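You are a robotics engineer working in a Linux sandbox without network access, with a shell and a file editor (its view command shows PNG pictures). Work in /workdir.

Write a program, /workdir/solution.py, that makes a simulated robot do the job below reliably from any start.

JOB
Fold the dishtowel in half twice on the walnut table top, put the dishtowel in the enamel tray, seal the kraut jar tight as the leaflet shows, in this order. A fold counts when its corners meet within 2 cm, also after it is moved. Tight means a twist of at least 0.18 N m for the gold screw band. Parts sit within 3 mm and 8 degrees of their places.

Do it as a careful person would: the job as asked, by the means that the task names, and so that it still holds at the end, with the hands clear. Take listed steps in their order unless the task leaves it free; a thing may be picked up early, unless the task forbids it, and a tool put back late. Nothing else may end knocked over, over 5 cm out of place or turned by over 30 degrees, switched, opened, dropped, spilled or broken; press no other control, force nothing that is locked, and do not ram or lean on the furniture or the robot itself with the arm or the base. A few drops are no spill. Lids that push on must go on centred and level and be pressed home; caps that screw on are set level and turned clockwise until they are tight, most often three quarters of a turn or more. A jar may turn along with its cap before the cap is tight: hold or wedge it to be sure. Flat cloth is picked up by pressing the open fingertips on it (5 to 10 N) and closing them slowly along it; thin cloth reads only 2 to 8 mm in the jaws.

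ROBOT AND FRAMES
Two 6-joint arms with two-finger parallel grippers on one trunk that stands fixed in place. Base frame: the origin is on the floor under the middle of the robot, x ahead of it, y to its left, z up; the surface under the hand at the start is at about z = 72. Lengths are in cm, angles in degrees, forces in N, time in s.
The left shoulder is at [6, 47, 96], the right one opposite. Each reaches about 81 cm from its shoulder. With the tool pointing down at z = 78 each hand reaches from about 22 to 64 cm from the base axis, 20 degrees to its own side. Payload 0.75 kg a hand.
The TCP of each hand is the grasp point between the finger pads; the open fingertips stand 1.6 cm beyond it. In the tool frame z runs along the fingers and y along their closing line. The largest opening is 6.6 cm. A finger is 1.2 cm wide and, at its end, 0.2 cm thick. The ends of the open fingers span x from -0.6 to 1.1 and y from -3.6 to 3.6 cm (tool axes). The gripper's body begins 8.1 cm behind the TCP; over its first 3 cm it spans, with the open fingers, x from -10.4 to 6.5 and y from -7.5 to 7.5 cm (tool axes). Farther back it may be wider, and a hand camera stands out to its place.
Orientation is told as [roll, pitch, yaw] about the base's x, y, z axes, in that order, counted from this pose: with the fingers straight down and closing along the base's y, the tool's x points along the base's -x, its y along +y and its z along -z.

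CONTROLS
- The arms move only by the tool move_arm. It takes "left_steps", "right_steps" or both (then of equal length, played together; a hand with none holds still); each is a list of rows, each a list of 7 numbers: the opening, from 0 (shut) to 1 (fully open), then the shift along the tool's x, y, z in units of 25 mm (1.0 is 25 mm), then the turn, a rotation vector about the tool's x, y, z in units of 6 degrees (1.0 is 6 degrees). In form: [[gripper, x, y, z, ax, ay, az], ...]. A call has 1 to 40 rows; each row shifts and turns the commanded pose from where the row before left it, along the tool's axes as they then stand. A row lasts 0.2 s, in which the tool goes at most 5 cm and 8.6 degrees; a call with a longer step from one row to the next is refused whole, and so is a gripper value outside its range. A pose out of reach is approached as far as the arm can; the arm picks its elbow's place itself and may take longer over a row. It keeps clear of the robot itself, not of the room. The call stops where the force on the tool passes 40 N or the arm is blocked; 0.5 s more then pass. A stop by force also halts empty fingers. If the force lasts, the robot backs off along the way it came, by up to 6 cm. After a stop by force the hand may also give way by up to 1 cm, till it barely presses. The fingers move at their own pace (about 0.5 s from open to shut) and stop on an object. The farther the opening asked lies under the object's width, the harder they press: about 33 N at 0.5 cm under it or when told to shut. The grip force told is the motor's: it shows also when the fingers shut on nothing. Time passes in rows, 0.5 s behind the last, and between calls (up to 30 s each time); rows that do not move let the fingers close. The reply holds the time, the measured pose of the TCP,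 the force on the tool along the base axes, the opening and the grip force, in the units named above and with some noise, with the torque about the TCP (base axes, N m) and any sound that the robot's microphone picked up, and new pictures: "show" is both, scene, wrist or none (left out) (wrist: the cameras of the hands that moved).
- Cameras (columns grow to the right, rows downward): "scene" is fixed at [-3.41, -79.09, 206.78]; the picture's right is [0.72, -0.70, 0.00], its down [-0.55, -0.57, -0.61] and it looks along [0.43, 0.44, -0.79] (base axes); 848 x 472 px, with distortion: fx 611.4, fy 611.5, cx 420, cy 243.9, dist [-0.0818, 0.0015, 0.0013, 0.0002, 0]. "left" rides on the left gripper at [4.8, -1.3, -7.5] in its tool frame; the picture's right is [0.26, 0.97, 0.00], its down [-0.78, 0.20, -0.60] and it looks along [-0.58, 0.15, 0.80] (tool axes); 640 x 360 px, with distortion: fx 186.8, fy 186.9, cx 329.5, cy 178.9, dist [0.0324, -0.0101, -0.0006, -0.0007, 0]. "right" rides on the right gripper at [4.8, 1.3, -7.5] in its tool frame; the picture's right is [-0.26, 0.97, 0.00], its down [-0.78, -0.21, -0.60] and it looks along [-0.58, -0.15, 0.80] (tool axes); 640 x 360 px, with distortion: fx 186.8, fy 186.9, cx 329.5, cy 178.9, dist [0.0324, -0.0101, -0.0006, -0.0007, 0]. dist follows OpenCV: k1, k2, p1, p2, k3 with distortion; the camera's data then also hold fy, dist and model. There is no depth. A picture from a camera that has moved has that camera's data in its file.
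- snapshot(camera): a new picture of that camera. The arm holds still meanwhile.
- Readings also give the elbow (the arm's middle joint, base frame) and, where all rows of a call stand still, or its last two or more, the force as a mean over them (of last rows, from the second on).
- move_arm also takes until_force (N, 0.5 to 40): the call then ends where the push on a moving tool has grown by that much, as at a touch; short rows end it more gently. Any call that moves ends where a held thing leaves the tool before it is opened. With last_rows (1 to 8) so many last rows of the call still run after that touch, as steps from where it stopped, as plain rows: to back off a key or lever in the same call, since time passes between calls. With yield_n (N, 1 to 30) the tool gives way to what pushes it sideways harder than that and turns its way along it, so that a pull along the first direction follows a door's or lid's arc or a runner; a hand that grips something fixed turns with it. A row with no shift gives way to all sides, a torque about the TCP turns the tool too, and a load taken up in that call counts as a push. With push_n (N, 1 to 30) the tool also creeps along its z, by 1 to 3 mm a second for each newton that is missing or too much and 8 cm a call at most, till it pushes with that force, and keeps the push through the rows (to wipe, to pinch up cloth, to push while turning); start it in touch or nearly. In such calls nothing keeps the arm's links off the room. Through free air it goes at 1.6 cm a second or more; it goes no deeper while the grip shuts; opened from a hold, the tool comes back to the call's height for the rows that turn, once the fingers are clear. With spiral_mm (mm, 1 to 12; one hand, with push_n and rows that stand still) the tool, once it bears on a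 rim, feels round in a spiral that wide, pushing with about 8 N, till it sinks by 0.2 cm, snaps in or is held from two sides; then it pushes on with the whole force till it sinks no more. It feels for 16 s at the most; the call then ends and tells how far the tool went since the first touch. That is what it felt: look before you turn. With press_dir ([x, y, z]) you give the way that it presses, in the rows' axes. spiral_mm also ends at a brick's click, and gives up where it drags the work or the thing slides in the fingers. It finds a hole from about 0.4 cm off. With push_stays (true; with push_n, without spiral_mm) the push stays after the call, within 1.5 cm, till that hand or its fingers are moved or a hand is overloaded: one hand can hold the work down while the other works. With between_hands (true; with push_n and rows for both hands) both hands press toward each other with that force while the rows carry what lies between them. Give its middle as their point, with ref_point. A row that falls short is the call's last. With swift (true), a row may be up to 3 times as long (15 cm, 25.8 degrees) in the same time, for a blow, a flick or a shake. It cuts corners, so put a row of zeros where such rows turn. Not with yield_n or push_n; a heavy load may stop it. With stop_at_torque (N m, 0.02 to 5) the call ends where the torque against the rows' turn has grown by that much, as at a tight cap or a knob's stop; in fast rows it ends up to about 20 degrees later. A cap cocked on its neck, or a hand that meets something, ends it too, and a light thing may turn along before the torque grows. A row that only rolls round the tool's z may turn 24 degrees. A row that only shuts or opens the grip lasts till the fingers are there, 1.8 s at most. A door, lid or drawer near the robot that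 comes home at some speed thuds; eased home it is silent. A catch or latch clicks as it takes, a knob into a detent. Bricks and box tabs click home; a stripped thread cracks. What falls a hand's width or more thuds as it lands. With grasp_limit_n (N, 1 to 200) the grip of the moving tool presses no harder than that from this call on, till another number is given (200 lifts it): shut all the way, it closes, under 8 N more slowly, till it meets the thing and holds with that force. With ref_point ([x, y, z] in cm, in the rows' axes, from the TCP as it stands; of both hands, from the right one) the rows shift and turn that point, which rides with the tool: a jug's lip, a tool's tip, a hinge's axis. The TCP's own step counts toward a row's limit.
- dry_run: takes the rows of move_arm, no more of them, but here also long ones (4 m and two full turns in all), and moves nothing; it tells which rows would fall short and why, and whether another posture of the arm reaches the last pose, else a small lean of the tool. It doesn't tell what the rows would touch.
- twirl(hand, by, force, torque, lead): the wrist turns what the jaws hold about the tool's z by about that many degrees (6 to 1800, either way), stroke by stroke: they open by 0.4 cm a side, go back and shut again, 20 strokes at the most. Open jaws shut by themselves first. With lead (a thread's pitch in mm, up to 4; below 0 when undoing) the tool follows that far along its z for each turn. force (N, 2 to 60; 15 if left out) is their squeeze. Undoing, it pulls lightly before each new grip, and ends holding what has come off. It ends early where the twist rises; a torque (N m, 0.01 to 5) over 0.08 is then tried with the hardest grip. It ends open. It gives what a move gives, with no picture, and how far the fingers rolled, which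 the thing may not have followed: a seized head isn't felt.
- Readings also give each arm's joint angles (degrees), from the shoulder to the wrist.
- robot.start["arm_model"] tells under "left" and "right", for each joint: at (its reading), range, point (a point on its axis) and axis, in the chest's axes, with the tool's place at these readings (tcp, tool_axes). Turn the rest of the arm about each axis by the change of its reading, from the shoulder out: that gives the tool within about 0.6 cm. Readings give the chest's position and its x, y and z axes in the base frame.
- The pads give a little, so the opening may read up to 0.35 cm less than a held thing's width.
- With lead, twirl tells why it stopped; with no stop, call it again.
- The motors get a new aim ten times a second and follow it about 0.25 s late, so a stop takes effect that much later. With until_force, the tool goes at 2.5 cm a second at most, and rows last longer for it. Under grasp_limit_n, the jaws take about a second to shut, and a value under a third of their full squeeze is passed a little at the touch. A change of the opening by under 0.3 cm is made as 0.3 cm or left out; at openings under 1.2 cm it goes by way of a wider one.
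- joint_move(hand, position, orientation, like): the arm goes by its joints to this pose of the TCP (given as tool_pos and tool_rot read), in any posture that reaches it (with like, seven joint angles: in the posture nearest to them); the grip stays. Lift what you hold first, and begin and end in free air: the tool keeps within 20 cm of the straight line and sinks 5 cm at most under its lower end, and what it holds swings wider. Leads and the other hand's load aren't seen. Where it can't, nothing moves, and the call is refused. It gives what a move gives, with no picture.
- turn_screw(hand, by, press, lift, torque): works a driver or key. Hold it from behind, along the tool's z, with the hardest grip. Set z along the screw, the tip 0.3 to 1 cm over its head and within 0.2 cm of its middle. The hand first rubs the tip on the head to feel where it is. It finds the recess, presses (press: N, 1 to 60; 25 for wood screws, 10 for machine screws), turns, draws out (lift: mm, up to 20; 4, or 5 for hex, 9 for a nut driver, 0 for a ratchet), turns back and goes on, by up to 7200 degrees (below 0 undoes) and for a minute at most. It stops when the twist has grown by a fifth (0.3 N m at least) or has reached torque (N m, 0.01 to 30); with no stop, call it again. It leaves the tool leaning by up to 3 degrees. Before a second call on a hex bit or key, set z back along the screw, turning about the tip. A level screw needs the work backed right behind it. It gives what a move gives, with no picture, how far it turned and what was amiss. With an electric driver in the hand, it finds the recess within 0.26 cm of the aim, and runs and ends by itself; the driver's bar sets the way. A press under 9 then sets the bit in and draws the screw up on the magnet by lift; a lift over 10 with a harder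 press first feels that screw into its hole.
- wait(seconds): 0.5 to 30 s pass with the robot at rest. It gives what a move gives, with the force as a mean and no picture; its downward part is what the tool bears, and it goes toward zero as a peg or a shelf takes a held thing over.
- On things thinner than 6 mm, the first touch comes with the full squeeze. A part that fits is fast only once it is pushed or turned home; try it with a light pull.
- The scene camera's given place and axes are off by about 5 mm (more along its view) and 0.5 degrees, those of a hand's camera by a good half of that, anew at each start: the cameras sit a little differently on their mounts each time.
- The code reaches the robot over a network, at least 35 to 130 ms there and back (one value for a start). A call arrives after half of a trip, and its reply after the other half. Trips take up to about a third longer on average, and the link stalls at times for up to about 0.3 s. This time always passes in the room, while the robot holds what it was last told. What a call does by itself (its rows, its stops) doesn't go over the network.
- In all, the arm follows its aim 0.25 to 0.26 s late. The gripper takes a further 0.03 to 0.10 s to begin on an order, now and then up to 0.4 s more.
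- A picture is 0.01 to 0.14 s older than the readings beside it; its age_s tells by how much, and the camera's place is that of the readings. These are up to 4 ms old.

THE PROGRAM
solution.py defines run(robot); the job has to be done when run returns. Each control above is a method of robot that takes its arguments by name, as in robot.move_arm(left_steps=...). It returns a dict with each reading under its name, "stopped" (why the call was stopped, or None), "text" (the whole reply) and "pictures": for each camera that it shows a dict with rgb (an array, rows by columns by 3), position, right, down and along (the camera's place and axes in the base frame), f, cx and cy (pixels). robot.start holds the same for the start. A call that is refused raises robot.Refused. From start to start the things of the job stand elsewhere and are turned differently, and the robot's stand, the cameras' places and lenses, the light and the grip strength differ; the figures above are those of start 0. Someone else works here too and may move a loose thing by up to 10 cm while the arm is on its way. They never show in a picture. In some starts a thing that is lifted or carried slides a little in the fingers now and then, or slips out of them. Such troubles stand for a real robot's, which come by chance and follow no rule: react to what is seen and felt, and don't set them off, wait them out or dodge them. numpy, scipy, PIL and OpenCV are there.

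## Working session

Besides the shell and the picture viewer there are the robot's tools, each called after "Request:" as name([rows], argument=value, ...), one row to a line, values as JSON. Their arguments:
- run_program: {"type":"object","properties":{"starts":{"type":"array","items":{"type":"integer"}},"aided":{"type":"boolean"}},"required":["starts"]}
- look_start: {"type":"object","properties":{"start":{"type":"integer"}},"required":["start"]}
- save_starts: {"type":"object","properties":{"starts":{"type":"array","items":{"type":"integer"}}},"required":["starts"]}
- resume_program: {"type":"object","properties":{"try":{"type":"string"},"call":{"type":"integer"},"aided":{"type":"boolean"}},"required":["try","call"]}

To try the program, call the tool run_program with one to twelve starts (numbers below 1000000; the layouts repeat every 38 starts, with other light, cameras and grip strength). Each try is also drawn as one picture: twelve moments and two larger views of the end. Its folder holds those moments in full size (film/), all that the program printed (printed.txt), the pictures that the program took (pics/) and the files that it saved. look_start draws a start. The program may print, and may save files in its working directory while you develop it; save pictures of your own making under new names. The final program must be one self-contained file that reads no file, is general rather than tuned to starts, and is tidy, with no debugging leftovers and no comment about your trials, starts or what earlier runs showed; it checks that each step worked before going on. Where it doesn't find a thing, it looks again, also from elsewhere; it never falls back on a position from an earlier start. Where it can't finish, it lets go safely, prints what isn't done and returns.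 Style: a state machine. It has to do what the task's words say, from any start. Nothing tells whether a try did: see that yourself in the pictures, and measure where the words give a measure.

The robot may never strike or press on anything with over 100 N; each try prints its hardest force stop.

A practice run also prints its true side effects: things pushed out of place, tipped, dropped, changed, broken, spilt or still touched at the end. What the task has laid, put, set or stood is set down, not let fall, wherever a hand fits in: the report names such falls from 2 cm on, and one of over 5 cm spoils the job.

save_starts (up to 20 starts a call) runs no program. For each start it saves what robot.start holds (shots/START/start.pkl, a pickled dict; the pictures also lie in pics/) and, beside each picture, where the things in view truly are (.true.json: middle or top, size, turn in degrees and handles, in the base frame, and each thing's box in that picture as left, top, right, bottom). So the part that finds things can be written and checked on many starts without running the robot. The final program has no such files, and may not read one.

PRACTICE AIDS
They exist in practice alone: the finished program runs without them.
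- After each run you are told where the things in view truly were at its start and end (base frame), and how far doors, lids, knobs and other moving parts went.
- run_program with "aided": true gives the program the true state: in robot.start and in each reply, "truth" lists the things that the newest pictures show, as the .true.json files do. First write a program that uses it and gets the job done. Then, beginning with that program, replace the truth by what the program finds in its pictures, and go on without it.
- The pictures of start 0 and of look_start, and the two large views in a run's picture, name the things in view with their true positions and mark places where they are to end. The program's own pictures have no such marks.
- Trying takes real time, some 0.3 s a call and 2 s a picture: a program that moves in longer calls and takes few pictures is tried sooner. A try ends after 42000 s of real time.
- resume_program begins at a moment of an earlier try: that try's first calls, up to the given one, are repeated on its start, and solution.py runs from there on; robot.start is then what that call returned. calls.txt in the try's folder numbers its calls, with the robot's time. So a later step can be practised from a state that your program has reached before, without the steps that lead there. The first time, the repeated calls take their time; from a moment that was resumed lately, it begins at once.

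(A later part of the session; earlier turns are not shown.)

```bash
cd /workdir; cat src/a_base.py; cat src/i_job.py
```

```text
"""Fold a dishtowel twice, lay it in the tray, and seal the kraut jar with its airlock lid.

Lengths are in cm and angles in degrees. A pose is a pair (position, axes as columns).
"""
import collections
import contextlib
import functools
import itertools

import cv2
import numpy as np
from scipy import ndimage, optimize, sparse

X, Y, UP = np.eye(3)
TABLE = 72.0
FINGER = 1.6        # from the TCP to the fingertips
JAWS = 6.6          # largest opening
JOINTS = [0, 1, 3, 4, 5, 6]
POINTING_DOWN = np.diag([-1.0, 1.0, -1.0])
FINGER_SECTIONS = np.array([        # corners of a finger's cross sections, from its inner face
    [[-half, 0, z], [half, 0, z], [half, thick, z], [-half, thick, z]]
    for z, half, thick in ((1.6, 0.62, 0.25), (0, 0.9, 0.8), (-2.8, 1.5, 2.2), (-3.8, 2.2, 4.0), (-8, 2.4, 4.3))])


class Trouble(Exception):
    """A step did not work."""


# ---------------------------------------------------------------- geometry

def norm(v):
    return np.linalg.norm(v, axis=-1)


def unit(v):
    v = np.asarray(v, float)
    return v / np.maximum(norm(v), 1e-12)[..., None]


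def turn(vector):
    """Rotation matrix of a rotation vector."""
    return cv2.Rodrigues(np.radians(np.asarray(vector, float)))[0]


def turn_of(matrix):
    """Rotation vector of a rotation matrix."""
    half = (matrix - matrix.T)[[2, 0, 1], [1, 2, 0]] / 2
    cosine = (np.trace(matrix) - 1) / 2
    if cosine < -0.99:
        return np.degrees(cv2.Rodrigues(np.ascontiguousarray(matrix))[0].ravel())
    return unit(half) * np.degrees(np.arctan2(norm(half), cosine))


def angle(a, b):
    return np.degrees(np.arccos(np.clip(np.sum(unit(a) * unit(b), -1), -1, 1)))


def swing(a, b):
    """The smallest rotation that takes direction a to direction b."""
    return turn(unit(np.cross(a, b) + 1e-9 * Y) * angle(a, b))


def bearing(v):
    return np.degrees(np.arctan2(v[1], v[0]))


def toward(heading):
    return turn(UP * heading) @ X


def wrap(degrees, period=360):
    return (degrees + period / 2) % period - period / 2


def at_height(point, z):
    return np.array([point[0], point[1], z], float)


def tool_axes(heading, tilt=0.0, roll=0.0):
    """Fingers down with the camera behind them, then tipped forward along the heading."""
    return turn(UP * heading) @ turn(-Y * tilt) @ turn(X * roll) @ POINTING_DOWN


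def grid(low, high, step, z):
    """Points over a rectangle of the plane at height z, x along the rows and y along the columns."""
    xs, ys = (np.arange(low[k], high[k], step) for k in (0, 1))
    return np.stack(np.meshgrid(xs, ys, [z], indexing="ij"), -1)[:, :, 0]


def box_distance(beyond):
    """Signed distance from a box, given how far points lie beyond its faces."""
    return norm(np.maximum(beyond, 0)) + np.minimum(beyond.max(-1), 0)


def raised(pose, height):
    return pose[0] + UP * height, pose[1]


def cross_matrix(v):
    return np.cross(np.eye(3), v[..., None, :])


# ---------------------------------------------------------------- arms

class Arm:
    """Kinematics of one arm, with its calibration and an estimate of its joints' friction.

    A joint moves only once its command leads it by more than its friction holds. The lead
    needed is the middle of that dead band plus or minus its half width; both are tracked.
    """

    STIFFNESS = np.array([300.0, 300, 300, 60, 60, 60])     # N cm per degree
    HALF_BAND = np.array([0.16, 0.0, 0.45, 0.18, 0.25, 0.16])
    FINE_GAIN = np.array([4.0, 22, 6, 2, 2.5, 1.5])         # lead per degree still to go

    def __init__(self, name, reading):
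        self.name = name
        model = reading["arm_model"][name]
        chest = np.round(reading["chest position"], 1)
        self.home = np.array(model["at"])[JOINTS]
        self.limits = np.array(model["range"])[JOINTS]
        self.pivots = np.array(model["point"])[JOINTS] + chest
        self.hinges = unit(np.array(model["axis"])[JOINTS])
        self.tool = np.array(model["tcp"]) + chest, turn(turn_of(np.array(model["tool_axes"]).T))
        self.shoulder = self.pivots[1]
        self.hand = np.sign(self.hinges[0, 2])          # the arms are mirror images
        self.wrist_length = norm(self.tool[0] - self.pivots[4])
        self.span = norm(self.pivots[2] - self.shoulder) + norm(self.pivots[4] - self.pivots[2])
        self.offsets, self.sag, self.white = np.zeros(6), np.zeros(6), np.ones(3)
        self.band = np.zeros((6, 2))
        self.band_doubt = np.tile(np.diag([0.5, 0.04]) ** 2, (6, 1, 1))
        self.read(reading)
        self.opening = self.width
        self.forget_command()
        camera = reading["pictures"][name]
        position, axes = self.command
        self.mount = (axes.T @ (camera["position"] - position), axes.T @ camera_axes(camera))

    def forward(self, q):
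        """Tool pose and Jacobian (per degree) for joint angles q."""
        axes, shift, hinges, pivots = np.eye(3), np.zeros(3), [], []
        for hinge, pivot, change in zip(self.hinges, self.pivots, q - self.home):
            hinges.append(axes @ hinge)
            pivots.append(axes @ pivot + shift)
            step = turn(hinge * change)
            shift = shift + axes @ (pivot - step @ pivot)
            axes = axes @ step
        position, hinges = axes @ self.tool[0] + shift, np.array(hinges)
        levers = np.radians(np.cross(hinges, position - np.array(pivots)))
        return position, axes @ self.tool[1], np.vstack([levers.T, hinges.T])

    def inverse(self, position, axes, q):
        for _ in range(60):
            p, r, jacobian = self.forward(q)
            error = np.r_[position - p, turn_of(axes @ r.T)]
            if np.abs(error).max() < 1e-3:
                break
            step = np.linalg.solve(jacobian.T @ jacobian + 1e-5 * np.eye(6), jacobian.T @ error)
            q = q + step * min(1, 15 / np.abs(step).max())
        return q

    def levers(self, q):
        """Lever of the hand's weight about each joint."""
        _, axes, jacobian = self.forward(q)
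        return -np.degrees(jacobian[2]) + np.cross(jacobian[3:].T, 11 * axes[:, 2])[:, 2]

    def true_pose(self, q):
        return self.forward(q + self.offsets + self.sag * self.levers(q))[:2]

    def joints_for(self, position, axes, near=None):
        """Joint readings at which the tool truly has this pose."""
        if near is None:
            near = np.array([0.0, 15, 90, 0, 70, 0])
            near[0] = self.hand * bearing(position - self.wrist_length * axes[:, 2] - self.shoulder)
            upright = swing(axes[:, 2], -UP) @ axes
            near[5] = wrap(near[0] - self.hand * bearing(-upright[:, 0]))
        q = self.inverse(position, axes, near + self.offsets) - self.offsets
        return q - self.sag * self.levers(q)

    def stretch(self, position, axes):
        """How much the arm lacks of being straight."""
        return self.span - norm(position - self.wrist_length * axes[:, 2] - self.shoulder)

    def reaches(self, position, axes, spare=2.5):
        if self.stretch(position, axes) < spare:
            return False
        q = self.joints_for(position, axes)
        return bool(np.all((q > self.limits[:, 0] + 2) & (q < self.limits[:, 1] - 2)) and abs(q[3]) < 110 and q[4] > 18
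                    and norm(self.true_pose(q)[0] - position) < 0.1)

    @property
    def pose(self):
        return self.true_pose(self.q)

    def camera_pose(self, q):
        position, axes = self.true_pose(q)
        return position + axes @ self.mount[0], axes @ self.mount[1]

    def read(self, reading):
        """Take the joint angles, refined by the tool's pose, whose position has finer digits."""
        roll, pitch, yaw = reading[self.name + "_tool_rot"]
        q = np.array(reading[self.name + "_joint angles"])[JOINTS]
        position, axes, jacobian = self.forward(q)
        error = np.r_[reading[self.name + "_tool_pos"] - position, turn_of(tool_axes(yaw, -pitch, roll) @ axes.T)]
        weighted = jacobian.T * [25, 25, 25, 1, 1, 1]
        self.q = q + np.linalg.solve(weighted @ jacobian + np.eye(6), weighted @ error)
        self.width = reading[self.name + "_gripper_width"]
        self.force = np.array(reading.get(self.name + "_mean force", reading[self.name + "_wrist_force"]))
        self.torque = np.array(reading[self.name + "_wrist_torque"])

    def forget_command(self):
        """The robot has made the measured pose its commanded one."""
        self.aim = self.q.copy()
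        self.command = self.forward(self.aim)[:2]
        self.goal, self.push = self.pose, np.zeros(3)
        self.band[:, 0] = 0
        self.band_doubt[:, 0, :] = self.band_doubt[:, :, 0] = 0
        self.band_doubt[:, 0, 0] = 0.3 ** 2

    def dead_band(self, q):
        load = max(self.levers(q)[1], 10)
        middle = self.band[:, 0] + [0, 0.4 - 0.026 * load, 0.05, 0, -0.05, 0]
        half = self.band[:, 1] + self.HALF_BAND + [0, 0.026 * load, 0, 0, 0, 0]
        return middle, np.maximum(half, 0.03)

    def learn_friction(self, before):
        """Kalman update of the dead bands after a move through free air."""
        middle, half = self.dead_band(self.q)
        travel = min(norm(self.q - before), 40)
        self.band_doubt += np.diag([0.04 + 0.008 * travel, 0.001 * travel]) ** 2
        for j in np.flatnonzero(np.abs(self.stroke) > 0.25):
            row = np.array([1, np.sign(self.stroke[j])])
            surprise = self.farthest[j] - self.q[j] - row[1] * half[j] - middle[j]
            gain = self.band_doubt[j] @ row / (row @ self.band_doubt[j] @ row + 0.08 ** 2)
            self.band[j] += gain * surprise
            self.band_doubt[j] -= np.outer(gain, row @ self.band_doubt[j])
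        self.band[:, 0] += 0.5 * (np.abs(self.stroke) <= 0.25) * np.clip(self.wanted - self.q, -0.15, 0.15)

    def error(self):
        """How far the fingers are from their goal."""
        (p0, r0), (p1, r1) = self.pose, self.goal
        return norm(p1 - p0) + 2 * np.radians(norm(turn_of(r0.T @ r1)))

    def split_turn(self, pose):
        """The turn from the goal to a pose, as a swing and a spin that the wrist's range allows."""
        whole, spin = self.goal[1].T @ pose[1], 0.0
        if norm(turn_of(whole)) > (45 if abs(self.q[5]) < 125 else 8):
            spin = self.hand * (self.joints_for(*pose)[5] - self.joints_for(*self.goal)[5])
        return turn_of(whole @ turn(-UP * spin)), spin

    def turn_to(self, pose):
        rest, spin = self.split_turn(pose)
        return norm(rest + UP * spin)

    def path(self, pose, count):
        """Poses on the straight way from the goal to a pose, which becomes the goal."""
        (p0, r0), (p1, r1) = self.goal, pose
        rest, spin = self.split_turn(pose)
        self.goal = np.array(p1, float), r1
        return [(p0 + (p1 - p0) * t, r0 @ turn(rest * t) @ turn(UP * spin * t))
                for t in np.arange(1, count + 1) / count]

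    def row_toward(self, aim, opening):
        """The longest allowed row toward these joint angles."""
        self.aim = aim
        position, axes, _ = self.forward(aim)
        shift = self.command[1].T @ (position - self.command[0])
        spin = turn_of(self.command[1].T @ axes)
        share = 1 / max(1, norm(shift) / 4.9, norm(spin) / 8.5)
        self.arrived = share == 1
        self.command = self.command[0] + self.command[1] @ shift * share, self.command[1] @ turn(spin * share)
        return [float(np.clip(opening / JAWS, 0, 1)), *(shift * share / 2.5).tolist(), *(spin * share / 6).tolist()]

    def rows(self, poses, openings, pushes):
        """Rows that lead each joint by its friction, and by what makes the tool push as asked."""
        rows, q = [], self.q
        self.wanted, self.stroke = self.q, np.zeros(6)
        for pose, opening, push in zip(poses, openings, pushes):
            q = self.joints_for(*pose, q)
            step = q - self.wanted
            self.stroke = np.where(step * self.stroke < -1e-4, 0, self.stroke) + step
            self.wanted = q
            middle, half = self.dead_band(q)
            lead = middle + half * np.tanh(self.FINE_GAIN * self.stroke / half)
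            lead += np.degrees(self.forward(q)[2][:3].T @ push) / self.STIFFNESS
            rows.append(self.row_toward(q + lead, opening))
        while not self.arrived:
            rows.append(self.row_toward(self.aim, self.opening))
        self.farthest = self.aim
        return rows

    def stirring_rows(self, point, shift, radius, phase):
        """Rows that shift a point of the tool and swing it out and back in a level spiral.

        The motion comes mostly from the wrist, so that the big joints keep pressing down.
        """
        position, _, jacobian = self.forward(self.q)
        ease = np.array([0.3, 0, 0.1, 1, 1, 0])
        motion = jacobian[:3] + np.radians(np.cross(jacobian[3:].T, point - position)).T
        joints = ease[:, None] * np.linalg.pinv(motion * ease)
        centre = self.aim + joints @ shift
        offsets = [radius * np.sin(np.pi * step / 18) ** 0.6 * toward(phase + 55 * step) for step in range(1, 18)]
        return [self.row_toward(centre + joints @ offset, self.opening) for offset in offsets + [np.zeros(3)]]

    def rolling_rows(self, degrees, pace):
        """Rows that turn the last joint alone, clockwise as seen from behind the hand."""
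        count, spin = int(np.ceil(abs(degrees) / pace)), turn(UP * degrees)
        self.command, self.goal = (self.command[0], self.command[1] @ spin), (self.goal[0], self.goal[1] @ spin)
        self.aim = self.inverse(*self.command, self.aim + np.eye(6)[5] * self.hand * degrees)
        return [[float(self.opening / JAWS), 0, 0, 0, 0, 0, float(degrees / count / 6)]] * count

    def resting_row(self):
        """A row that takes the lead off the joints, which would else creep on."""
        return self.row_toward(self.wanted + self.dead_band(self.wanted)[0], self.opening)


# ---------------------------------------------------------------- the state machine

TASKS = ["fold the dishtowel once", "fold it a second time", "lay it in the tray", "seal the jar"]
MOST_TROUBLES = 5       # for one state of the towel's work, or for one part of the jar


class Job:
    """Each state is a method that returns the next state. A state that meets trouble is followed by its remedy."""

    def __init__(self, robot):
        self.rig, self.scene = Rig(robot), Scene()
        self.handler = Handler(self.rig, self.scene)
        self.folder, self.sealer = Folder(self.handler), Sealer(self.handler)
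        self.views, self.undone, self.afresh, self.troubles = [], list(TASKS), False, collections.Counter()
        self.props = set()      # parts that the towel rests against; it would fall in a heap if they were taken away
        self.remedies = {
            self.survey: self.survey, self.find_parts: self.find_parts,
            self.find_towel: self.look_for_towel, self.look_for_towel: self.look_for_towel,
            self.make_room: self.drop_and_make_room, self.drop_and_make_room: self.drop_and_make_room,
            self.fold_once: self.look_for_towel, self.take_end: self.take_end_again, self.take_end_again: self.take_end_again,
            self.check_packet: self.check_packet, self.stage_packet: self.check_packet, self.lay_in_tray: self.check_packet,
            self.check_tray: self.check_tray, self.place_jar: self.place_jar, self.locate_jar: self.locate_jar,
            self.fetch: self.regain_part, self.line_up: self.regain_part, self.insert: self.regain_part,
            self.regain_part: self.regain_part, self.screw: self.leave_band, self.finish: self.redo_part,
            self.withdraw: self.withdraw,
        }

    @property
    def step(self):
        return len(self.undone), len(self.sealer.stack)

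    def run(self):
        state = self.survey
        while state:
            log('STATE', state.__name__) #DEV
            try:
                state = state()
            except (Trouble, self.rig.robot.Refused, ValueError, LookupError, cv2.error) as trouble:
                print(f"{state.__name__}: {trouble}")
                log('TROUBLE', state.__name__, trouble, '' if isinstance(trouble, Trouble) else traceback.format_exc()) #DEV
                self.troubles[self.step] += 1
                if state == self.give_up:
                    break
                state = self.remedies.get(state, self.give_up) if self.troubles[self.step] <= MOST_TROUBLES else self.give_up
                state = on_trouble(self, state) #DEV
        print("Not done: " + "; ".join(self.undone) if self.undone else "The job is done.")

    def done(self, task):
        self.undone = [other for other in self.undone if other != TASKS[task]]

    def free_hand(self, arm):
        """Open a hand that is at the towel, and raise it."""
        self.rig.grip([arm], JAWS, JAWS)
        if arm.pose[0][2] < TABLE + 12:
            self.rig.move({arm: [eased(arm, raised(arm.pose, 8))]}, speed=8, free=False, may_stop=True)

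    # Looking round

    def survey(self):
        self.views += survey(self.rig)
        features = calibrate(self.rig.arms, self.views)
        for arm in self.rig.arms:
            balance_white(arm, self.views)
            arm.goal = arm.pose
        self.scene.near_edge = find_near_edge(self.views)
        self.scene.boxes |= find_leaflet(features)
        self.scene.add_tray(self.views)
        return self.find_parts

    def find_parts(self):
        self.handler.park(self.rig.right)
        views = self.handler.overview()
        for name in SHAPES:
            if not self.scene.search(name, views):
                self.scene.search(name, views + self.views)
            log(describe(self.scene.bodies[name]) if name in self.scene.bodies else 'MISSING ' + name) #DEV
        self.scene.add_board(views)
        if "jar" not in self.scene.bodies:
            raise Trouble("the jar is not to be seen")
        return self.find_towel

    def find_towel(self):
        self.folder.find(self.views)
        return self.make_room

    def look_for_towel(self):
        self.views = []
        for arm in self.rig.arms:
            self.free_hand(arm)
        for arm, side in zip(self.rig.arms, (1, -1)):
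            self.views += [self.folder.look_down(arm, np.array([x, 12 * side, 0]), 28) for x in (36, 54)]
            self.handler.park(arm)
        return self.find_towel

    # The towel

    def make_room(self):
        """Move the nearest part away for as long as one is on the towel or the folding has no room."""
        towel, bodies = self.folder.patch, self.scene.bodies
        area = Box(above(towel.middle, 0), (LENGTH, WIDTH, 0), turn(UP * towel.heading))
        gap, name = min((area.distance(bodies[name].hull()).min(), name) for name in PARTS if name in bodies and name not in self.props)
        if gap > (1.0 if self.troubles[self.step] < 2 else 0.05) and self.folder.plan():
            return self.fold_once
        if gap > 7:
            raise Trouble("there is no room to fold the towel")
        log('clearing', name, round(gap, 1)) #DEV
        self.handler.park(self.rig.right)
        body = self.handler.inspect(name)
        if self.folder.leans_on(body, self.handler.close_views):
            log('props the towel') #DEV
            self.props.add(name)
            if self.folder.plan():
                return self.make_room
        self.scene.boxes["towel"] = Box(area.middle - 8 * X, (LENGTH + 4, WIDTH + 20, 0), area.axes)
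        try:
            self.handler.relay(body, self.handler.jar_route()[-1])
        finally:
            del self.scene.boxes["towel"]
        return self.make_room

    def drop_and_make_room(self):
        self.handler.set_aside()
        return self.make_room

    def fold_once(self):
        self.folder.draw_near()
        self.folder.pinch()
        self.folder.lay_strip()
        self.done(0)
        return self.take_end

    def take_end(self):
        self.folder.get_under()
        self.folder.take_end()
        return self.fold_again

    def take_end_again(self):
        self.free_hand(self.rig.right)
        self.folder.get_under_again()
        self.folder.take_end()
        return self.fold_again

    def fold_again(self):
        self.folder.turn_over()
        return self.check_packet

    def check_packet(self):
        if self.rig.right.opening < JAWS or self.rig.right.pose[0][2] < TABLE + 5:
            self.free_hand(self.rig.right)
        packet = self.folder.find_packet()
        if abs(packet.length - LENGTH / 2) < 2.5 and abs(packet.breadth - BREADTH) < 2.5:
            self.done(1)
        return self.check_tray if self.folder.in_tray() else self.stage_packet

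    def stage_packet(self):
        self.folder.bring_beside_tray()
        return self.lay_in_tray

    def lay_in_tray(self):
        self.folder.scoop()
        self.folder.drag_in()
        return self.check_tray

    def check_tray(self):
        self.folder.find_packet(0.4)
        if self.folder.in_tray():
            self.done(2)
        self.handler.park(self.rig.right)
        return self.place_jar

    # The jar

    def place_jar(self):
        self.handler.set_aside()
        self.handler.move_jar()
        return self.locate_jar

    def locate_jar(self):
        self.sealer.locate()
        return self.fetch

    def fetch(self):
        self.afresh = False
        self.sealer.fetch()
        return self.line_up

    def line_up(self):
        self.sealer.line_up(self.afresh)
        return self.insert

    def insert(self):
        self.sealer.insert()
        if self.sealer.part == "band":
            return self.screw
        self.sealer.let_go()
        return self.finish

    def regain_part(self):
        """Lift the part for a new try, or find out where it has gone."""
        if self.handler.load and self.handler.holds():
            self.sealer.back_off()
            self.afresh = True
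            return self.line_up
        self.handler.set_aside()
        return self.fetch if self.sealer.part in self.scene.bodies else self.finish

    def screw(self):
        return self.finish if self.sealer.screw() else self.screw

    def leave_band(self):
        if self.handler.load:
            self.sealer.let_go()
        return self.screw

    def finish(self):
        self.sealer.finish()
        if len(self.sealer.stack) < len(SHAPES):
            return self.fetch
        self.done(3)
        return self.withdraw

    def redo_part(self):
        """Go on screwing a band that is on the jar; take any other part anew."""
        return self.screw if self.sealer.part == "band" and "band" in self.scene.bodies else self.fetch

    # The end

    def withdraw(self):
        for arm in self.rig.arms:
            self.handler.park(arm)

    def give_up(self):
        with contextlib.suppress(Trouble):
            self.handler.set_aside()
        for arm in self.rig.arms:
            self.free_hand(arm)


def run(robot):
    Job(robot).run()
```

```bash
cd /workdir; sed -n 240,272p src/h_towel.py; cat src/c_rig.py; cat dev/z2.py; cat dev/p2.py; cat dev/z3.py
```

```text
                    for inset, opening in ((INSET, 0), (INSET, JAWS), (BREADTH - 5, JAWS))]
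            if all(self.fits(self.right, way) for way in ends):
                return strip
        return None

    def plan(self):
        """Choose the places for the first fold. Returns whether there is room for it."""
        self.near = self.pinch_place()
        self.strip = self.near and self.strip_place(self.near)
        if self.strip: log('plan', (self.near.middle - self.patch.middle)[:2], list(self.tilts(self.near).values()), self.strip.middle[:2], self.strip.heading, round(self.clearance(self.strip), 1), round(self.second_place(self.strip)[0])) #DEV
        return bool(self.strip)

    # The first fold

    def draw_near(self):
        """Pull the towel by its near edge to where it is to be pinched."""
        if norm(self.near.middle - self.patch.middle) < 1:
            return
        first, last = ({arm: [eased(arm, tip_way(above(point, height), heading, 0, self.tilts(patch, HEM, 3)[arm], 3)) for height in (7, 0.3)]
                        for arm, (point, heading) in self.holds(patch, HEM).items()} for patch in (self.patch, self.near))
        for arm in self.rig.arms:
            self.handler.travel(arm, first[arm][0][:2], 3)
        self.rig.move({arm: [first[arm][1], pressing(first[arm][1], 6), pressing(last[arm][1], 6), last[arm][1], last[arm][0]]
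                       for arm in self.rig.arms}, speed=6, free=False)
        self.patch = self.near

    def pinch(self):
        """Pinch up the towel's middle line near both its ends."""
        rig, self.tipped = self.rig, self.tilts(self.patch)

        def way(arm, height, opening=TUCK):
            point, heading = self.holds(self.patch, 0.2)[arm]
            return eased(arm, tip_way(above(point, height), heading, 0, self.tipped[arm], opening))


# ---------------------------------------------------------------- moving

class Rig:
    """The robot, moved in true poses."""

    def __init__(self, robot):
        self.robot = robot
        self.left, self.right = self.arms = [Arm(name, robot.start) for name in ("left", "right")]
        self.stopped, self.snaps = None, 0

    def call(self, control, **arguments):
        reply = getattr(self.robot, control)(**arguments)
        self.snaps += any(sound in str(reply.get("heard")) for sound in ("snap", "click"))
        if "left_tool_pos" in reply:
            for arm in self.arms:
                arm.read(reply)
        return reply

    def look(self, arm):
        return View(self.call("snapshot", camera=arm.name)["pictures"][arm.name], arm)

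    def move(self, plans, speed=14.0, free=True, still=0, may_stop=False, **options):
        """Lead each arm in plans through its list of poses, all in step. Returns the reply.

        A pose may carry two more items: the opening to arrive with, and the force to push with.
        With free set the hands are taken to touch nothing, so that their lag tells of friction.
        """
        tracks = {arm: ([], [], []) for arm in plans}
        for stage in zip(*plans.values()):
            stage = [(way[:2], arm.opening if len(way) < 3 or way[2] is None else way[2], way[3] if len(way) > 3 else 0 * UP)
                     for arm, way in zip(plans, stage)]
            count = int(np.ceil(max(max(norm(pose[0] - arm.goal[0]) / (0.2 * speed), norm(push - arm.push) / 4,
                                        arm.turn_to(pose) / min(6.5, 0.5 * speed + 1), 1)
                                    for arm, (pose, _, push) in zip(plans, stage))))
            for arm, (pose, opening, push) in zip(plans, stage):
                poses, openings, pushes = tracks[arm]
                poses.extend(arm.path(pose, count))
                openings.extend(np.linspace(arm.opening, opening, count + 1)[1:])
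                pushes.extend(np.linspace(arm.push, push, count + 1)[1:])
                arm.opening, arm.push = opening, push
        before = {arm: arm.q for arm in plans}
        rows = {arm: arm.rows(*track) for arm, track in tracks.items()}
        total = max(map(len, rows.values())) + still
        for arm, listed in rows.items():
            listed.extend([[listed[-1][0]] + [0] * 6] * (total - len(listed)))
            if free and still:
                listed.append(arm.resting_row())
        total += bool(free and still)
        show = options.pop("show", None)
        for part in np.array_split(np.arange(total), -(-total // 40)):
            if show and part[-1] == total - 1:
                options["show"] = show
            reply = self.play({arm: [listed[i] for i in part] for arm, listed in rows.items()}, **options)
            if self.stopped:
                break
        if free and not self.stopped:
            for arm in plans:
                arm.learn_friction(before[arm])
        if self.stopped and not may_stop:
            raise Trouble("a move was cut short: " + self.stopped)
        return reply

    def move_and_look(self, plans, **options):
        pictures = self.move(plans, still=1, show="wrist", **options)["pictures"]
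        return [View(pictures[arm.name], arm) for arm in plans]

    def play(self, rows, **options):
        """Play ready-made rows for some arms."""
        reply = self.call("move_arm", **{arm.name + "_steps": listed for arm, listed in rows.items()}, **options)
        self.stopped = reply["stopped"] or next((key for key in reply if "out of reach" in key), None)
        if self.stopped:
            for arm in rows:
                arm.forget_command()
        return reply

    def grip(self, arms, *openings, **options):
        """Take the fingers through these openings while the hands stay as they are."""
        for arm in arms:
            arm.opening = openings[-1]
        return self.play({arm: [[float(opening / JAWS)] + [0] * 6 for opening in openings] for arm in arms}, **options)

    def roll(self, arm, degrees, pace=20, **options):
        return self.play({arm: arm.rolling_rows(degrees, pace)}, **options)

    def settle(self, arms, within=0.05, tries=6):
        """Correct the hands until they are at their goals. Returns the largest error left."""
        for attempt in range(tries + 1):
            errors = [arm.error() for arm in arms]
            off = [arm for arm, error in zip(arms, errors) if error > within]
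            if not off or attempt == tries:
                return max(errors)
            self.move({arm: [arm.goal] for arm in off}, still=1)


CALIBRATION_POSES = [       # of the left hand: x, y, z, heading, tilt, roll
    (33, 16, 98, -25, 15, 0), (38, 15, 91, -40, 15, 10), (46, 16, 89, -50, 5, -10), (48, 20, 90, -10, 5, -14),
    (42, 22, 95, 0, 25, 0), (32, 24, 91, 15, 10, 14), (29, 34, 97, 5, 28, 0), (32, 42, 90, -15, 5, -14),
    (38, 48, 96, -30, 25, 8), (48, 46, 90, -65, 8, 14), (52, 38, 92, -40, 15, -8), (46, 36, 102, -5, 25, 0),
    (44, 32, 90, 35, 5, 0), (38, 28, 100, -20, 5, 0),
]


def survey(rig):
    """Take both hand cameras round the table and return their views."""
    views = []
    for x, y, z, heading, tilt, roll in CALIBRATION_POSES:
        views += rig.move_and_look({arm: [(np.array([x, side * y, z]), tool_axes(side * heading, tilt, side * roll), JAWS)]
                                    for arm, side in ((rig.left, 1), (rig.right, -1))})
    return views
def corners(): return np.array(TAP.T['dishtowel']['own_corners'])
def spread():
    C=corners(); return np.round([norm(C[i]-C[j]) for i,j in((0,3),(1,2),(0,1),(3,2),(0,2),(1,3))],1)
def note(f,tag,views=None):
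    p=f.patch; C=corners(); H=np.array(TAP.T['dishtowel']['corners']); m=(C[0]+C[3])/2
    TAP.kept.append((len(TAP.log)-1,tag,(p.middle,p.heading,p.length,p.breadth),C,H))
    if tag=='flat': return log(tag,'err',(p.middle-C.mean(0))[:2],round(p.heading-bearing(C[0]-C[1]+C[3]-C[2]),1),round(p.length,1),round(p.breadth,1))
    if tag=='fitted': return log(tag,p.middle[:2],round(p.heading),round(p.length,1),round(p.breadth,1),'corners at',np.array([(C.mean(0)-p.middle)@p.along,(C.mean(0)-p.middle)@p.across]),H.tolist())
    if tag in('laid','pinned','slid','gripped','released','before','spun','raised','wall'): return log(tag,spread()[:2],' '.join(f"c{i}({(C[i]-p.middle)@p.along:+.1f},{(C[i]-p.middle)@p.across:+.1f},{C[i,2]-72:.1f})" for i in(0,3,2,1)))
    log(tag,'REL',' '.join(f"c{i}({(C[i]-m)@p.along:+.1f},{(C[i]-m)@p.across:+.1f})" for i in(0,3,2,1)),'max',spread().max(),'z',(C[[0,3,2,1],2]-72).round(1).tolist(),'top',TAP.T['dishtowel']['top_z'],'m',m[:2].round(1).tolist(),'w',TAP.rig.right.width)
def true_left(f,c,hd):
    C=corners(); t=level(C[0]+C[3])/2+.65*toward(hd); log('left corner err',round((c-t)@toward(hd),2),round((c-t)@toward(hd+90),2),'heading',round(hd,1)); return c if c.any() else t
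def true_scene(scene):
    T=TAP.T; scene.near_edge=T[NAMES['table']]['top'][0]-34.5
    for k in ['jar']+PARTS:
        if t:=T.get(NAMES[k]):
            b=Body(k,np.zeros(3),turn(UP*t['yaw']*1.7)@turn(X*t['tilt']*(t['tilt']>5))@UP); scene.bodies[k]=b.moved(np.array(t['centre'])-b.middle).resting(t['foot_top_z'][0] if t['tilt']<30 else 72)
    if t:=T.get(NAMES['board']): scene.boxes['board']=Box(at_height(t.get('centre',t.get('top')),72),(19.4,8.4,2),turn(UP*(t['yaw']+90)))

def dump_towel(job):
    rig,h=job.rig,job.handler; R=rig.right; C=corners()
    for a in rig.arms: job.free_hand(a)
    h.park(rig.left); c=np.array(TAP.T['dishtowel']['centre']); tray=h.scene.boxes['tray'].middle
    if c[1]<-24: return h.park(R)
    p=at_height(c+([-2,-14,0] if spread().max()>45 else [0,-3,0]),TABLE+.2+FINGER); p[0]=min(p[0],50); B=tool_axes(90,0)
    h.travel(R,(p+UP*3,B),6)
    for k in range(3):
        rig.move({R:[(p,B,6),(p,B,None,-UP*10)]},speed=5,free=False,still=1,may_stop=True); rig.grip([R],3,0,0); rig.move({R:[(p+UP*3,B)]},speed=6,free=False,may_stop=True)
        if R.width>.1: break
    q=np.array([min(tray[0],50),tray[1]-6,84]); rig.move({R:[(p+[0,-8,8],B),(q,B),(q+[0,-8,-2],B)]},free=False,may_stop=True); rig.grip([R],JAWS); h.park(R)
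def on_trouble(job,state):
    if state==job.give_up and MODE=='full' and 'jar' in job.scene.bodies and not hasattr(job,'dumped') and TASKS[3]!=job.undone[0] and len(job.sealer.stack)==1 and job.sealer.axes is None:
        job.dumped=1; job.handler.set_aside(); dump_towel(job); job.undone=job.undone[-1:]; return job.place_jar
    return state
_survey,_parts,_jar,_towel=Job.survey,Job.find_parts,Job.place_jar,Job.find_towel
def cached(job):
    if not os.path.exists(f'/workdir/dev/cal/{START}.v2') or START in FRESH:
        n=_survey(job); t=job.scene.boxes['tray']; pickle.dump([(a.offsets,a.sag,a.mount) for a in job.rig.arms],open('cal.pkl','wb')); return n
    job.scene.boxes=cached_calibration(job.rig)[0].boxes; job.scene.near_edge=TAP.T[NAMES['table']]['top'][0]-34.5
    return job.find_parts
def parts(job):
    if MODE!='cloth': _parts(job)
    else:
        true_scene(job.scene)
        for a in job.rig.arms: job.handler.park(a)
    if MODE=='seal': job.dumped=1; dump_towel(job); job.undone=job.undone[-1:]; return job.place_jar
    if job.views: return job.find_towel
    C=corners(); job.folder.patch=Patch(C.mean(0)+[.4,-.4,0],bearing(C[0]-C[1]+C[3]-C[2])-1,LENGTH,WIDTH)
    return job.look_for_towel if START in LOOK else job.make_room
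def jar(job): return _jar(job) if MODE!='cloth' else None
Job.survey,Job.find_parts,Job.place_jar=cached,parts,jar
def experiment(tap):
    global MODE
    MODE=next((m for m,ss in MODES.items() if START in ss),'full')
    if START in PLAN: globals().update(zip(KEYS,PLAN[START])); log(PLAN[START])
    job=Job(tap); tap.rig=job.rig; tap.job=job; job.run()
MODES={'cloth':range(1000)}; FRESH=[]; LOOK=[]; KEYS=['LEAD','SCOOP','LIFT','ROLL2']
PLAN={s:v for ss,v in (((0,4,14),(1.2,2.6,.4,42)),((3,8,15),(1.2,3.4,.4,42)),((11,2,5),(0,2.6,1.7,56)),((29,7,1),(.8,2.8,1.7,56))) for s in ss}
MODES={'cloth':range(1000)}; FRESH=[]; LOOK=[]; KEYS=[]; PLAN={}
SS=[0,2,3,4,5,6,7,10,11,13,14,20]
def trials(job):
    f=job.folder; f.draw_near(); rig=f.rig; f.tipped=f.tilts(f.patch); i=SS.index(START)
    for k in range(5):
        op=(4.8,5.4,6.0)[(i+k)%3]; e=(0,.4,-.4,.8,-.8)[(k+i//3*(k<3)*0)%5]
        def way(arm,height,opening=op):
            point,heading=f.holds(f.patch,0.2-e*(1 if (arm is rig.left)==(i%2==0) else -1))[arm]
            return eased(arm,tip_way(above(point,height),heading,0,f.tipped[arm],opening))
        if k==0: V=[f.handler.travel(arm,way(arm,14)[:2],op,look=True) for arm in rig.arms]
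        else: V=rig.move_and_look({arm:[way(arm,14)] for arm in rig.arms})
        f.patch=f.patch.placed(V)
        rig.move({arm:[way(arm,6),way(arm,3)] for arm in rig.arms},still=1); rig.settle(rig.arms,.2,2)
        a=corners()
        rig.move({arm:[way(arm,.2),pressing(way(arm,.2),13)] for arm in rig.arms},speed=5,free=False,still=1,may_stop=True)
        F=[round(x.force[2]) for x in rig.arms]
        rig.grip(rig.arms,op-1.4,2.8,1.5,0,0)
        d=-(corners()-a)@f.patch.across; s=1 if i%2==0 else -1
        log('TRIAL',op,'L',e*s,d[[0,3]].round(1),rig.left.width,F[0],'R',-e*s,d[[1,2]].round(1),rig.right.width,F[1],'size',round(norm(a[0]-a[3]),1),round(norm(a[1]-a[2]),1),rig.stopped or '')
        if k==4: break
        rig.grip(rig.arms,2.5,5,6.6)
        rig.move({arm:[way(arm,.2,6.6),way(arm,2,6.6)] for arm in rig.arms},speed=4,free=False,may_stop=True)
Job.fold_once=trials
```

```bash
cd /workdir; grep -h TRIAL runs/040_start*/log.txt | head -70; cat dev/harness.py; cat mk.sh
```

```text
[12 t37] TRIAL 4.8 L 0 [ 2.2 -2.5] 0.58 12 R 0 [ 2.3 -2.5] 0.49 14 size 29.7 29.8 
[19 t56] TRIAL 5.4 L 0.4 [ 2.5 -2.2] 0.69 14 R -0.4 [ 1.8 -2.8] 0.55 13 size 29.5 29.3 
[26 t70] TRIAL 6.0 L -0.4 [ 1.7 -2.2] 1.51 14 R 0.4 [ 2. -2.] 1.59 14 size 29.3 29.2 stopped in row 3 (left hand): the held thing left the tool; the commanded pose is now the measured one
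[34 t83] TRIAL 4.8 L 0.8 [ 1.4 -0.6] 2.43 15 R -0.8 [ 1.3 -2. ] 2.85 12 size 28.8 29.4 stopped in row 2 (right hand): the held thing left the tool; the commanded pose is now the measured one
[40 t96] TRIAL 5.4 L -0.8 [ 2.1 -2. ] 1.6 15 R 0.8 [ 1.8 -2.4] 1.35 14 size 26.2 29.5 stopped in row 3 (right hand): the held thing left the tool; the commanded pose is now the measured one
[10 t36] TRIAL 5.4 L 0 [ 2.3 -2.6] 0.7 14 R 0 [ 2.7 -2.3] 0.59 14 size 29.7 29.7 
[18 t56] TRIAL 6.0 L -0.4 [ 1.9 -2.7] 0.63 16 R 0.4 [ 2.5 -1.9] 0.22 12 size 29.5 29.5 
[26 t76] TRIAL 4.8 L 0.4 [ 2.2 -2.4] 0.22 16 R -0.4 [ 2.1 -2. ] 0.63 11 size 29.4 29.1 
[33 t94] TRIAL 5.4 L -0.8 [ 1.7 -3. ] 0.63 14 R 0.8 [ 2.3 -1.9] 0.52 12 size 29.0 29.3 
[41 t115] TRIAL 6.0 L 0.8 [ 2.5 -2.4] 0.74 13 R -0.8 [ 2.8 -2.8] 0.59 12 size 28.6 29.0 
[45 t97] TRIAL 6.0 L 0 [ 2.3 -2.8] 0.22 11 R 0 [ 2.5 -2.3] 0.48 11 size 29.7 29.8 
[52 t114] TRIAL 4.8 L 0.4 [ 2.  -2.6] 0.22 12 R -0.4 [ 1.9 -2.5] 0.19 10 size 29.0 29.5 
[58 t133] TRIAL 5.4 L -0.4 [ 1.7 -2.9] 0.22 12 R 0.4 [ 2.4 -2. ] 0.72 10 size 29.0 29.4 
[64 t152] TRIAL 6.0 L 0.8 [ 2.6 -2.4] 0.24 12 R -0.8 [ 2.1 -2.5] 0.55 11 size 29.1 29.2 
[70 t167] TRIAL 4.8 L -0.8 [ 3.7 -0.3] 1.32 14 R 0.8 [ 1.2 -4.5] 0.19 9 size 29.1 29.0 
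[26 t60] TRIAL 4.8 L 0 [ 2.3 -2.9] 0.23 12 R 0 [ 2.2 -2.5] 0.21 10 size 29.7 29.7 
[34 t78] TRIAL 5.4 L -0.4 [ 1.7 -3.1] 0.21 13 R 0.4 [ 2.7 -2. ] 0.21 11 size 29.1 29.6 
[41 t100] TRIAL 6.0 L 0.4 [ 1.8 -2.4] 1.18 12 R -0.4 [ 1.8 -2.5] 0.48 10 size 28.4 29.3 
[48 t117] TRIAL 4.8 L -0.8 [ 4.3 -2.1] 0.25 11 R 0.8 [ 2.1 -5. ] 0.21 8 size 28.8 29.3 
[54 t138] TRIAL 5.4 L 0.8 [-0.4 -2.6] 0.23 12 R -0.8 [0. 1.] 0.61 9 size 23.5 23.0 
[8 t32] TRIAL 5.4 L 0 [ 2.2 -2.5] 0.47 12 R 0 [ 2.3 -2.6] 0.61 10 size 29.7 29.7 
[14 t50] TRIAL 6.0 L 0.4 [ 2.7 -2.5] 0.18 16 R -0.4 [ 1.3 -2.4] 0.58 13 size 29.5 29.2 
[22 t71] TRIAL 4.8 L -0.4 [ 2.1 -2.5] 0.43 14 R 0.4 [ 2.2 -2.3] 0.65 14 size 29.1 29.4 
[29 t85] TRIAL 5.4 L 0.8 [ 1.3 -1.6] 2.77 17 R -0.8 [ 1.3 -1.4] 2.84 16 size 28.6 29.0 stopped in row 2 (right hand): the held thing left the tool; the commanded pose is now the measured one
[36 t108] TRIAL 6.0 L -0.8 [ 1.4 -2.4] 0.18 16 R 0.8 [ 2.7 -2.1] 0.68 13 size 28.6 29.5 
[9 t30] TRIAL 5.4 L 0 [ 2.4 -2.3] 0.42 15 R 0 [ 2.1 -2.6] 0.6 11 size 29.7 29.7 
[17 t51] TRIAL 6.0 L -0.4 [ 2.5 -2.5] 0.87 14 R 0.4 [ 2.4 -2.1] 0.6 11 size 29.2 29.5 
[25 t72] TRIAL 4.8 L 0.4 [ 2. -1.] 0.21 17 R -0.4 [ 2.1 -2.3] 0.72 14 size 27.8 29.6 
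[33 t93] TRIAL 5.4 L -0.8 [ 0.2 -2.5] 0.78 16 R 0.8 [ 2.2 -1.7] 0.6 10 size 27.3 29.0 
[40 t117] TRIAL 6.0 L 0.8 [3.1 0.4] 0.63 16 R -0.8 [ 1.  -3.4] 0.21 10 size 27.5 29.3 
[8 t28] TRIAL 6.0 L 0 [ 2.6 -2.5] 0.25 9 R 0 [ 2.2 -2.7] 0.25 14 size 29.7 29.8 
[15 t46] TRIAL 4.8 L -0.4 [ 2.2 -1.7] 0.65 13 R 0.4 [ 2.1 -2.2] 0.76 14 size 28.7 29.3 
[21 t64] TRIAL 5.4 L 0.4 [-0.3 -2.1] 0.76 10 R -0.4 [ 2.3 -2.6] 0.86 17 size 26.0 29.6 
[29 t85] TRIAL 6.0 L -0.8 [ 1.2 -2.3] 0.68 11 R 0.8 [ 2.6 -1.8] 0.25 13 size 27.5 29.4 
[37 t104] TRIAL 4.8 L 0.8 [-1.2 -2.2] 0.68 11 R -0.8 [ 2.2 -3.4] 0.65 14 size 25.8 29.3 
[8 t28] TRIAL 6.0 L 0 [ 2.3 -2.5] 0.62 12 R 0 [ 2.2 -2.8] 0.56 13 size 29.7 29.8 
[14 t50] TRIAL 4.8 L 0.4 [ 3.  -2.1] 0.21 15 R -0.4 [ 1.5 -2.9] 0.62 10 size 29.6 29.2 
[21 t70] TRIAL 5.4 L -0.4 [ 2.2 -0.4] 0.48 12 R 0.4 [ 1.8 -2.5] 0.45 12 size 27.4 29.0 
[29 t86] TRIAL 6.0 L 0.8 [ 2.8 -0.8] 0.86 14 R -0.8 [ 7.1 -3. ] 0.24 15 size 27.4 29.1 
[36 t115] TRIAL 4.8 L -0.8 [ 2.6 -1.4] 0.74 13 R 0.8 [-1.3 -2.1] 0.67 13 size 28.7 23.8 
[9 t30] TRIAL 4.8 L 0 [ 2.5 -2.4] 0.63 16 R 0 [ 2.4 -2.5] 0.53 15 size 29.7 29.8 
[17 t50] TRIAL 5.4 L -0.4 [ 2.  -2.2] 0.8 14 R 0.4 [ 2.1 -1.7] 0.84 18 size 29.0 28.5 
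[25 t66] TRIAL 6.0 L 0.4 [ 1.9 -0.7] 1.46 15 R -0.4 [ 2.1 -2. ] 1.46 12 size 28.0 29.2 stopped in row 3 (right hand): the held thing left the tool; the commanded pose is now the measured one
[31 t78] TRIAL 4.8 L -0.8 [ 1.3 -0.9] 2.77 15 R 0.8 [ 1.  -1.2] 2.83 14 size 28.7 29.2 stopped in row 2 (right hand): the held thing left the tool; the commanded pose is now the measured one
[39 t92] TRIAL 5.4 L 0.8 [ 2.  -1.9] 1.54 16 R -0.8 [ 1.8 -2. ] 1.41 16 size 29.3 29.1 stopped in row 3 (left hand): the held thing left the tool; the commanded pose is now the measured one
[8 t28] TRIAL 5.4 L 0 [ 2.7 -2.2] 0.72 14 R 0 [ 2.3 -2.5] 0.74 14 size 29.7 29.7 
[16 t48] TRIAL 6.0 L 0.4 [ 3. -4.] 0.2 17 R -0.4 [ 1.5 -2.4] 0.2 12 size 28.7 28.9 
[24 t68] TRIAL 4.8 L -0.4 [ 1.7 -2.2] 0.64 15 R 0.4 [ 2.3 -2.3] 0.7 12 size 28.3 29.4 
[32 t89] TRIAL 5.4 L 0.8 [ 4.1 -2.5] 0.62 12 R -0.8 [ 1.9 -2.3] 0.62 12 size 28.8 29.4 
[74 t185] TRIAL 5.4 L 0 [-0.6  3.3] 0.0 13 R 0 [ 3.2 -6.4] 0.2 14 size 24.8 28.4 
[82 t206] TRIAL 6.0 L 0.4 [-1.1 -2.3] 0.72 13 R -0.4 [ 4.  -3.3] 0.2 13 size 25.2 29.3 
[90 t222] TRIAL 4.8 L -0.4 [-0.  -2.4] 0.2 13 R 0.4 [ 2.2 -2.3] 0.22 11 size 26.3 29.0 
[98 t243] TRIAL 5.4 L 0.8 [-0.9 -2.1] 0.32 12 R -0.8 [ 1.9 -2.5] 0.2 10 size 25.9 29.1 
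[7 t27] TRIAL 6.0 L 0 [ 2.4 -2.4] 0.75 15 R 0 [ 2.4 -2.4] 0.75 16 size 29.7 29.7 
[14 t46] TRIAL 4.8 L -0.4 [ 2.3 -2.6] 0.2 18 R 0.4 [ 2.3 -2.3] 0.68 12 size 29.3 29.5 
[21 t66] TRIAL 5.4 L 0.4 [ 2.3 -2.3] 0.72 14 R -0.4 [ 2.1 -2.4] 0.62 11 size 29.2 29.4 
[29 t87] TRIAL 6.0 L -0.8 [ 2.1 -2.4] 0.9 15 R 0.8 [ 2.6 -1.9] 0.68 16 size 28.7 29.4 
[36 t106] TRIAL 4.8 L 0.8 [ 0.8 -1.7] 0.72 15 R -0.8 [ 2.5 -2.9] 0.7 15 size 26.8 29.6 
[9 t28] TRIAL 4.8 L 0 [ 2.3 -2.3] 0.74 14 R 0 [ 2.2 -2.6] 0.62 16 size 29.6 29.7 
[16 t49] TRIAL 5.4 L 0.4 [ 2.6 -2.3] 0.7 15 R -0.4 [ 2.2 -2.5] 0.82 16 size 29.3 29.4 
[22 t67] TRIAL 6.0 L -0.4 [ 2.1 -2.3] 0.74 15 R 0.4 [ 2.5 -1.9] 0.23 15 size 29.1 29.4 
[30 t87] TRIAL 4.8 L 0.8 [ 2.4 -1.4] 0.7 13 R -0.8 [ 2.2 -4. ] 0.82 16 size 28.4 29.5 
[36 t105] TRIAL 5.4 L -0.8 [ 1.5 -2.8] 0.2 13 R 0.8 [-0.4 -2.8] 0.62 16 size 29.3 26.3 


# ================================================================ DEV HARNESS
import os, pickle, time, traceback
np.set_printoptions(precision=2, suppress=True, linewidth=200)
START = int(os.getcwd().split("start")[-1].split("_")[0]) if "start" in os.getcwd() else -1
LOGF = open('log.txt', 'w') if START >= 0 else None
NAMES=dict(weight='stoneware pickle weight',gasket='orange jar gasket',lid='white airlock lid',band='gold screw band',bung='black rubber bung',chamber='clear airlock chamber',bell='green airlock bell',cap='red airlock cap',jar='kraut jar',board='airlock parts board',tray='enamel tray',towel='dishtowel',leaflet='kraut jar leaflet',table='walnut table top')
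class Tap:
    def __init__(s, r): s.r = r; s.start = r.start; s.Refused = r.Refused; s.log = [('start', {}, r.start, None)]; s.last = r.start; s.T = {}; s.rig = None; s.up(r.start); s.kept = []
    def up(s, r):
        for t in r.get('truth') or []: s.T[t['name']] = t
    def __getattr__(s, n):
        def f(**k):
            r = getattr(s.r, n)(**k); s.up(r)
            s.log.append((n, k, r, [(a.aim.copy(), a.goal, a.band.copy()) for a in s.rig.arms] if s.rig else None))
            if 'time_s' in r: s.last = r
            if r.get('stopped'): log('   STOP', r['stopped'][:150])
            for key in r:
                if 'out of reach' in key: log('   SHORT', key[:10], str(r[key])[:200])
                if any(w in key for w in ('sound', 'heard', 'click', 'microphone')): log('   SOUND', key, r[key])
            return r
        return f
TAP = None
def log(*a):
    if LOGF: print(f"[{len(TAP.log)-1} t{TAP.last['time_s']:.0f}]" if TAP else '', *a, file=LOGF, flush=True)
def describe(b):
    t = TAP.T.get(NAMES.get(b.name))
    return f"{b.name} {b.middle.round(1)} lean {b.lean:.0f} m{b.merit:.2f}" + (f" err {b.middle - t['centre']} T{t['tilt']}" if t else '')
def true_offset(n):
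    t, j = TAP.T.get(NAMES[n]), TAP.T.get('kraut jar')
    return t and j and f"{np.subtract(t['centre'], j['centre'])[:2]} z{t['foot_top_z'][0] - 72:.1f} T{t['tilt']}"
def keep(sealer, views, base):
    h = sealer.handler
    TAP.kept.append((len(TAP.log) - 1, sealer.part, base.name, [(v.arm.name, v.eye.copy()) for v in views], {n: (b.foot, b.axis) for n, b in h.scene.bodies.items()}, h.load and (h.held().foot, h.held().axis)))
def cached_calibration(rig, force=False):
    f = f'/workdir/dev/cal/{START}.v2'
    if os.path.exists(f) and not force:
        cal, features, tray = pickle.load(open(f, 'rb')); views = []
        for a, c in zip(rig.arms, cal): a.offsets, a.sag, a.mount, a.white = c
    else:
        views = survey(rig); features = calibrate(rig.arms, views)
        for a in rig.arms: balance_white(a, views)
        s = Scene(); s.add_tray(views); tray = s.boxes['tray']; tray = tray.middle, tray.half * 2, tray.axes
        pickle.dump(([(a.offsets, a.sag, a.mount, a.white) for a in rig.arms], features, tray), open(f, 'wb'))
    pickle.dump([(a.offsets, a.sag, a.mount) for a in rig.arms], open('cal.pkl', 'wb'))
    for a in rig.arms: a.goal = a.pose
    scene = Scene(); scene.boxes |= find_leaflet(features); scene.boxes['tray'] = Tray(*tray)
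    return scene, views
def run(robot):
    global TAP
    TAP = Tap(robot)
    try: experiment(TAP)
    except Exception: log(traceback.format_exc()); print(traceback.format_exc()[-80:])
    finally: pickle.dump(TAP.log, open('log.pkl', 'wb')); pickle.dump(TAP.kept, open('kept.pkl', 'wb'))
def new_rig(tap):
    tap.rig = Rig(tap); return tap.rig
#!/bin/sh
# usage: mk.sh DEVFILE...
cd /workdir; (cat src/[a-y]_*.py; cat dev/harness.py; for f in "$@"; do cat dev/$f.py; done) > solution.py; python -c "import solution"
```

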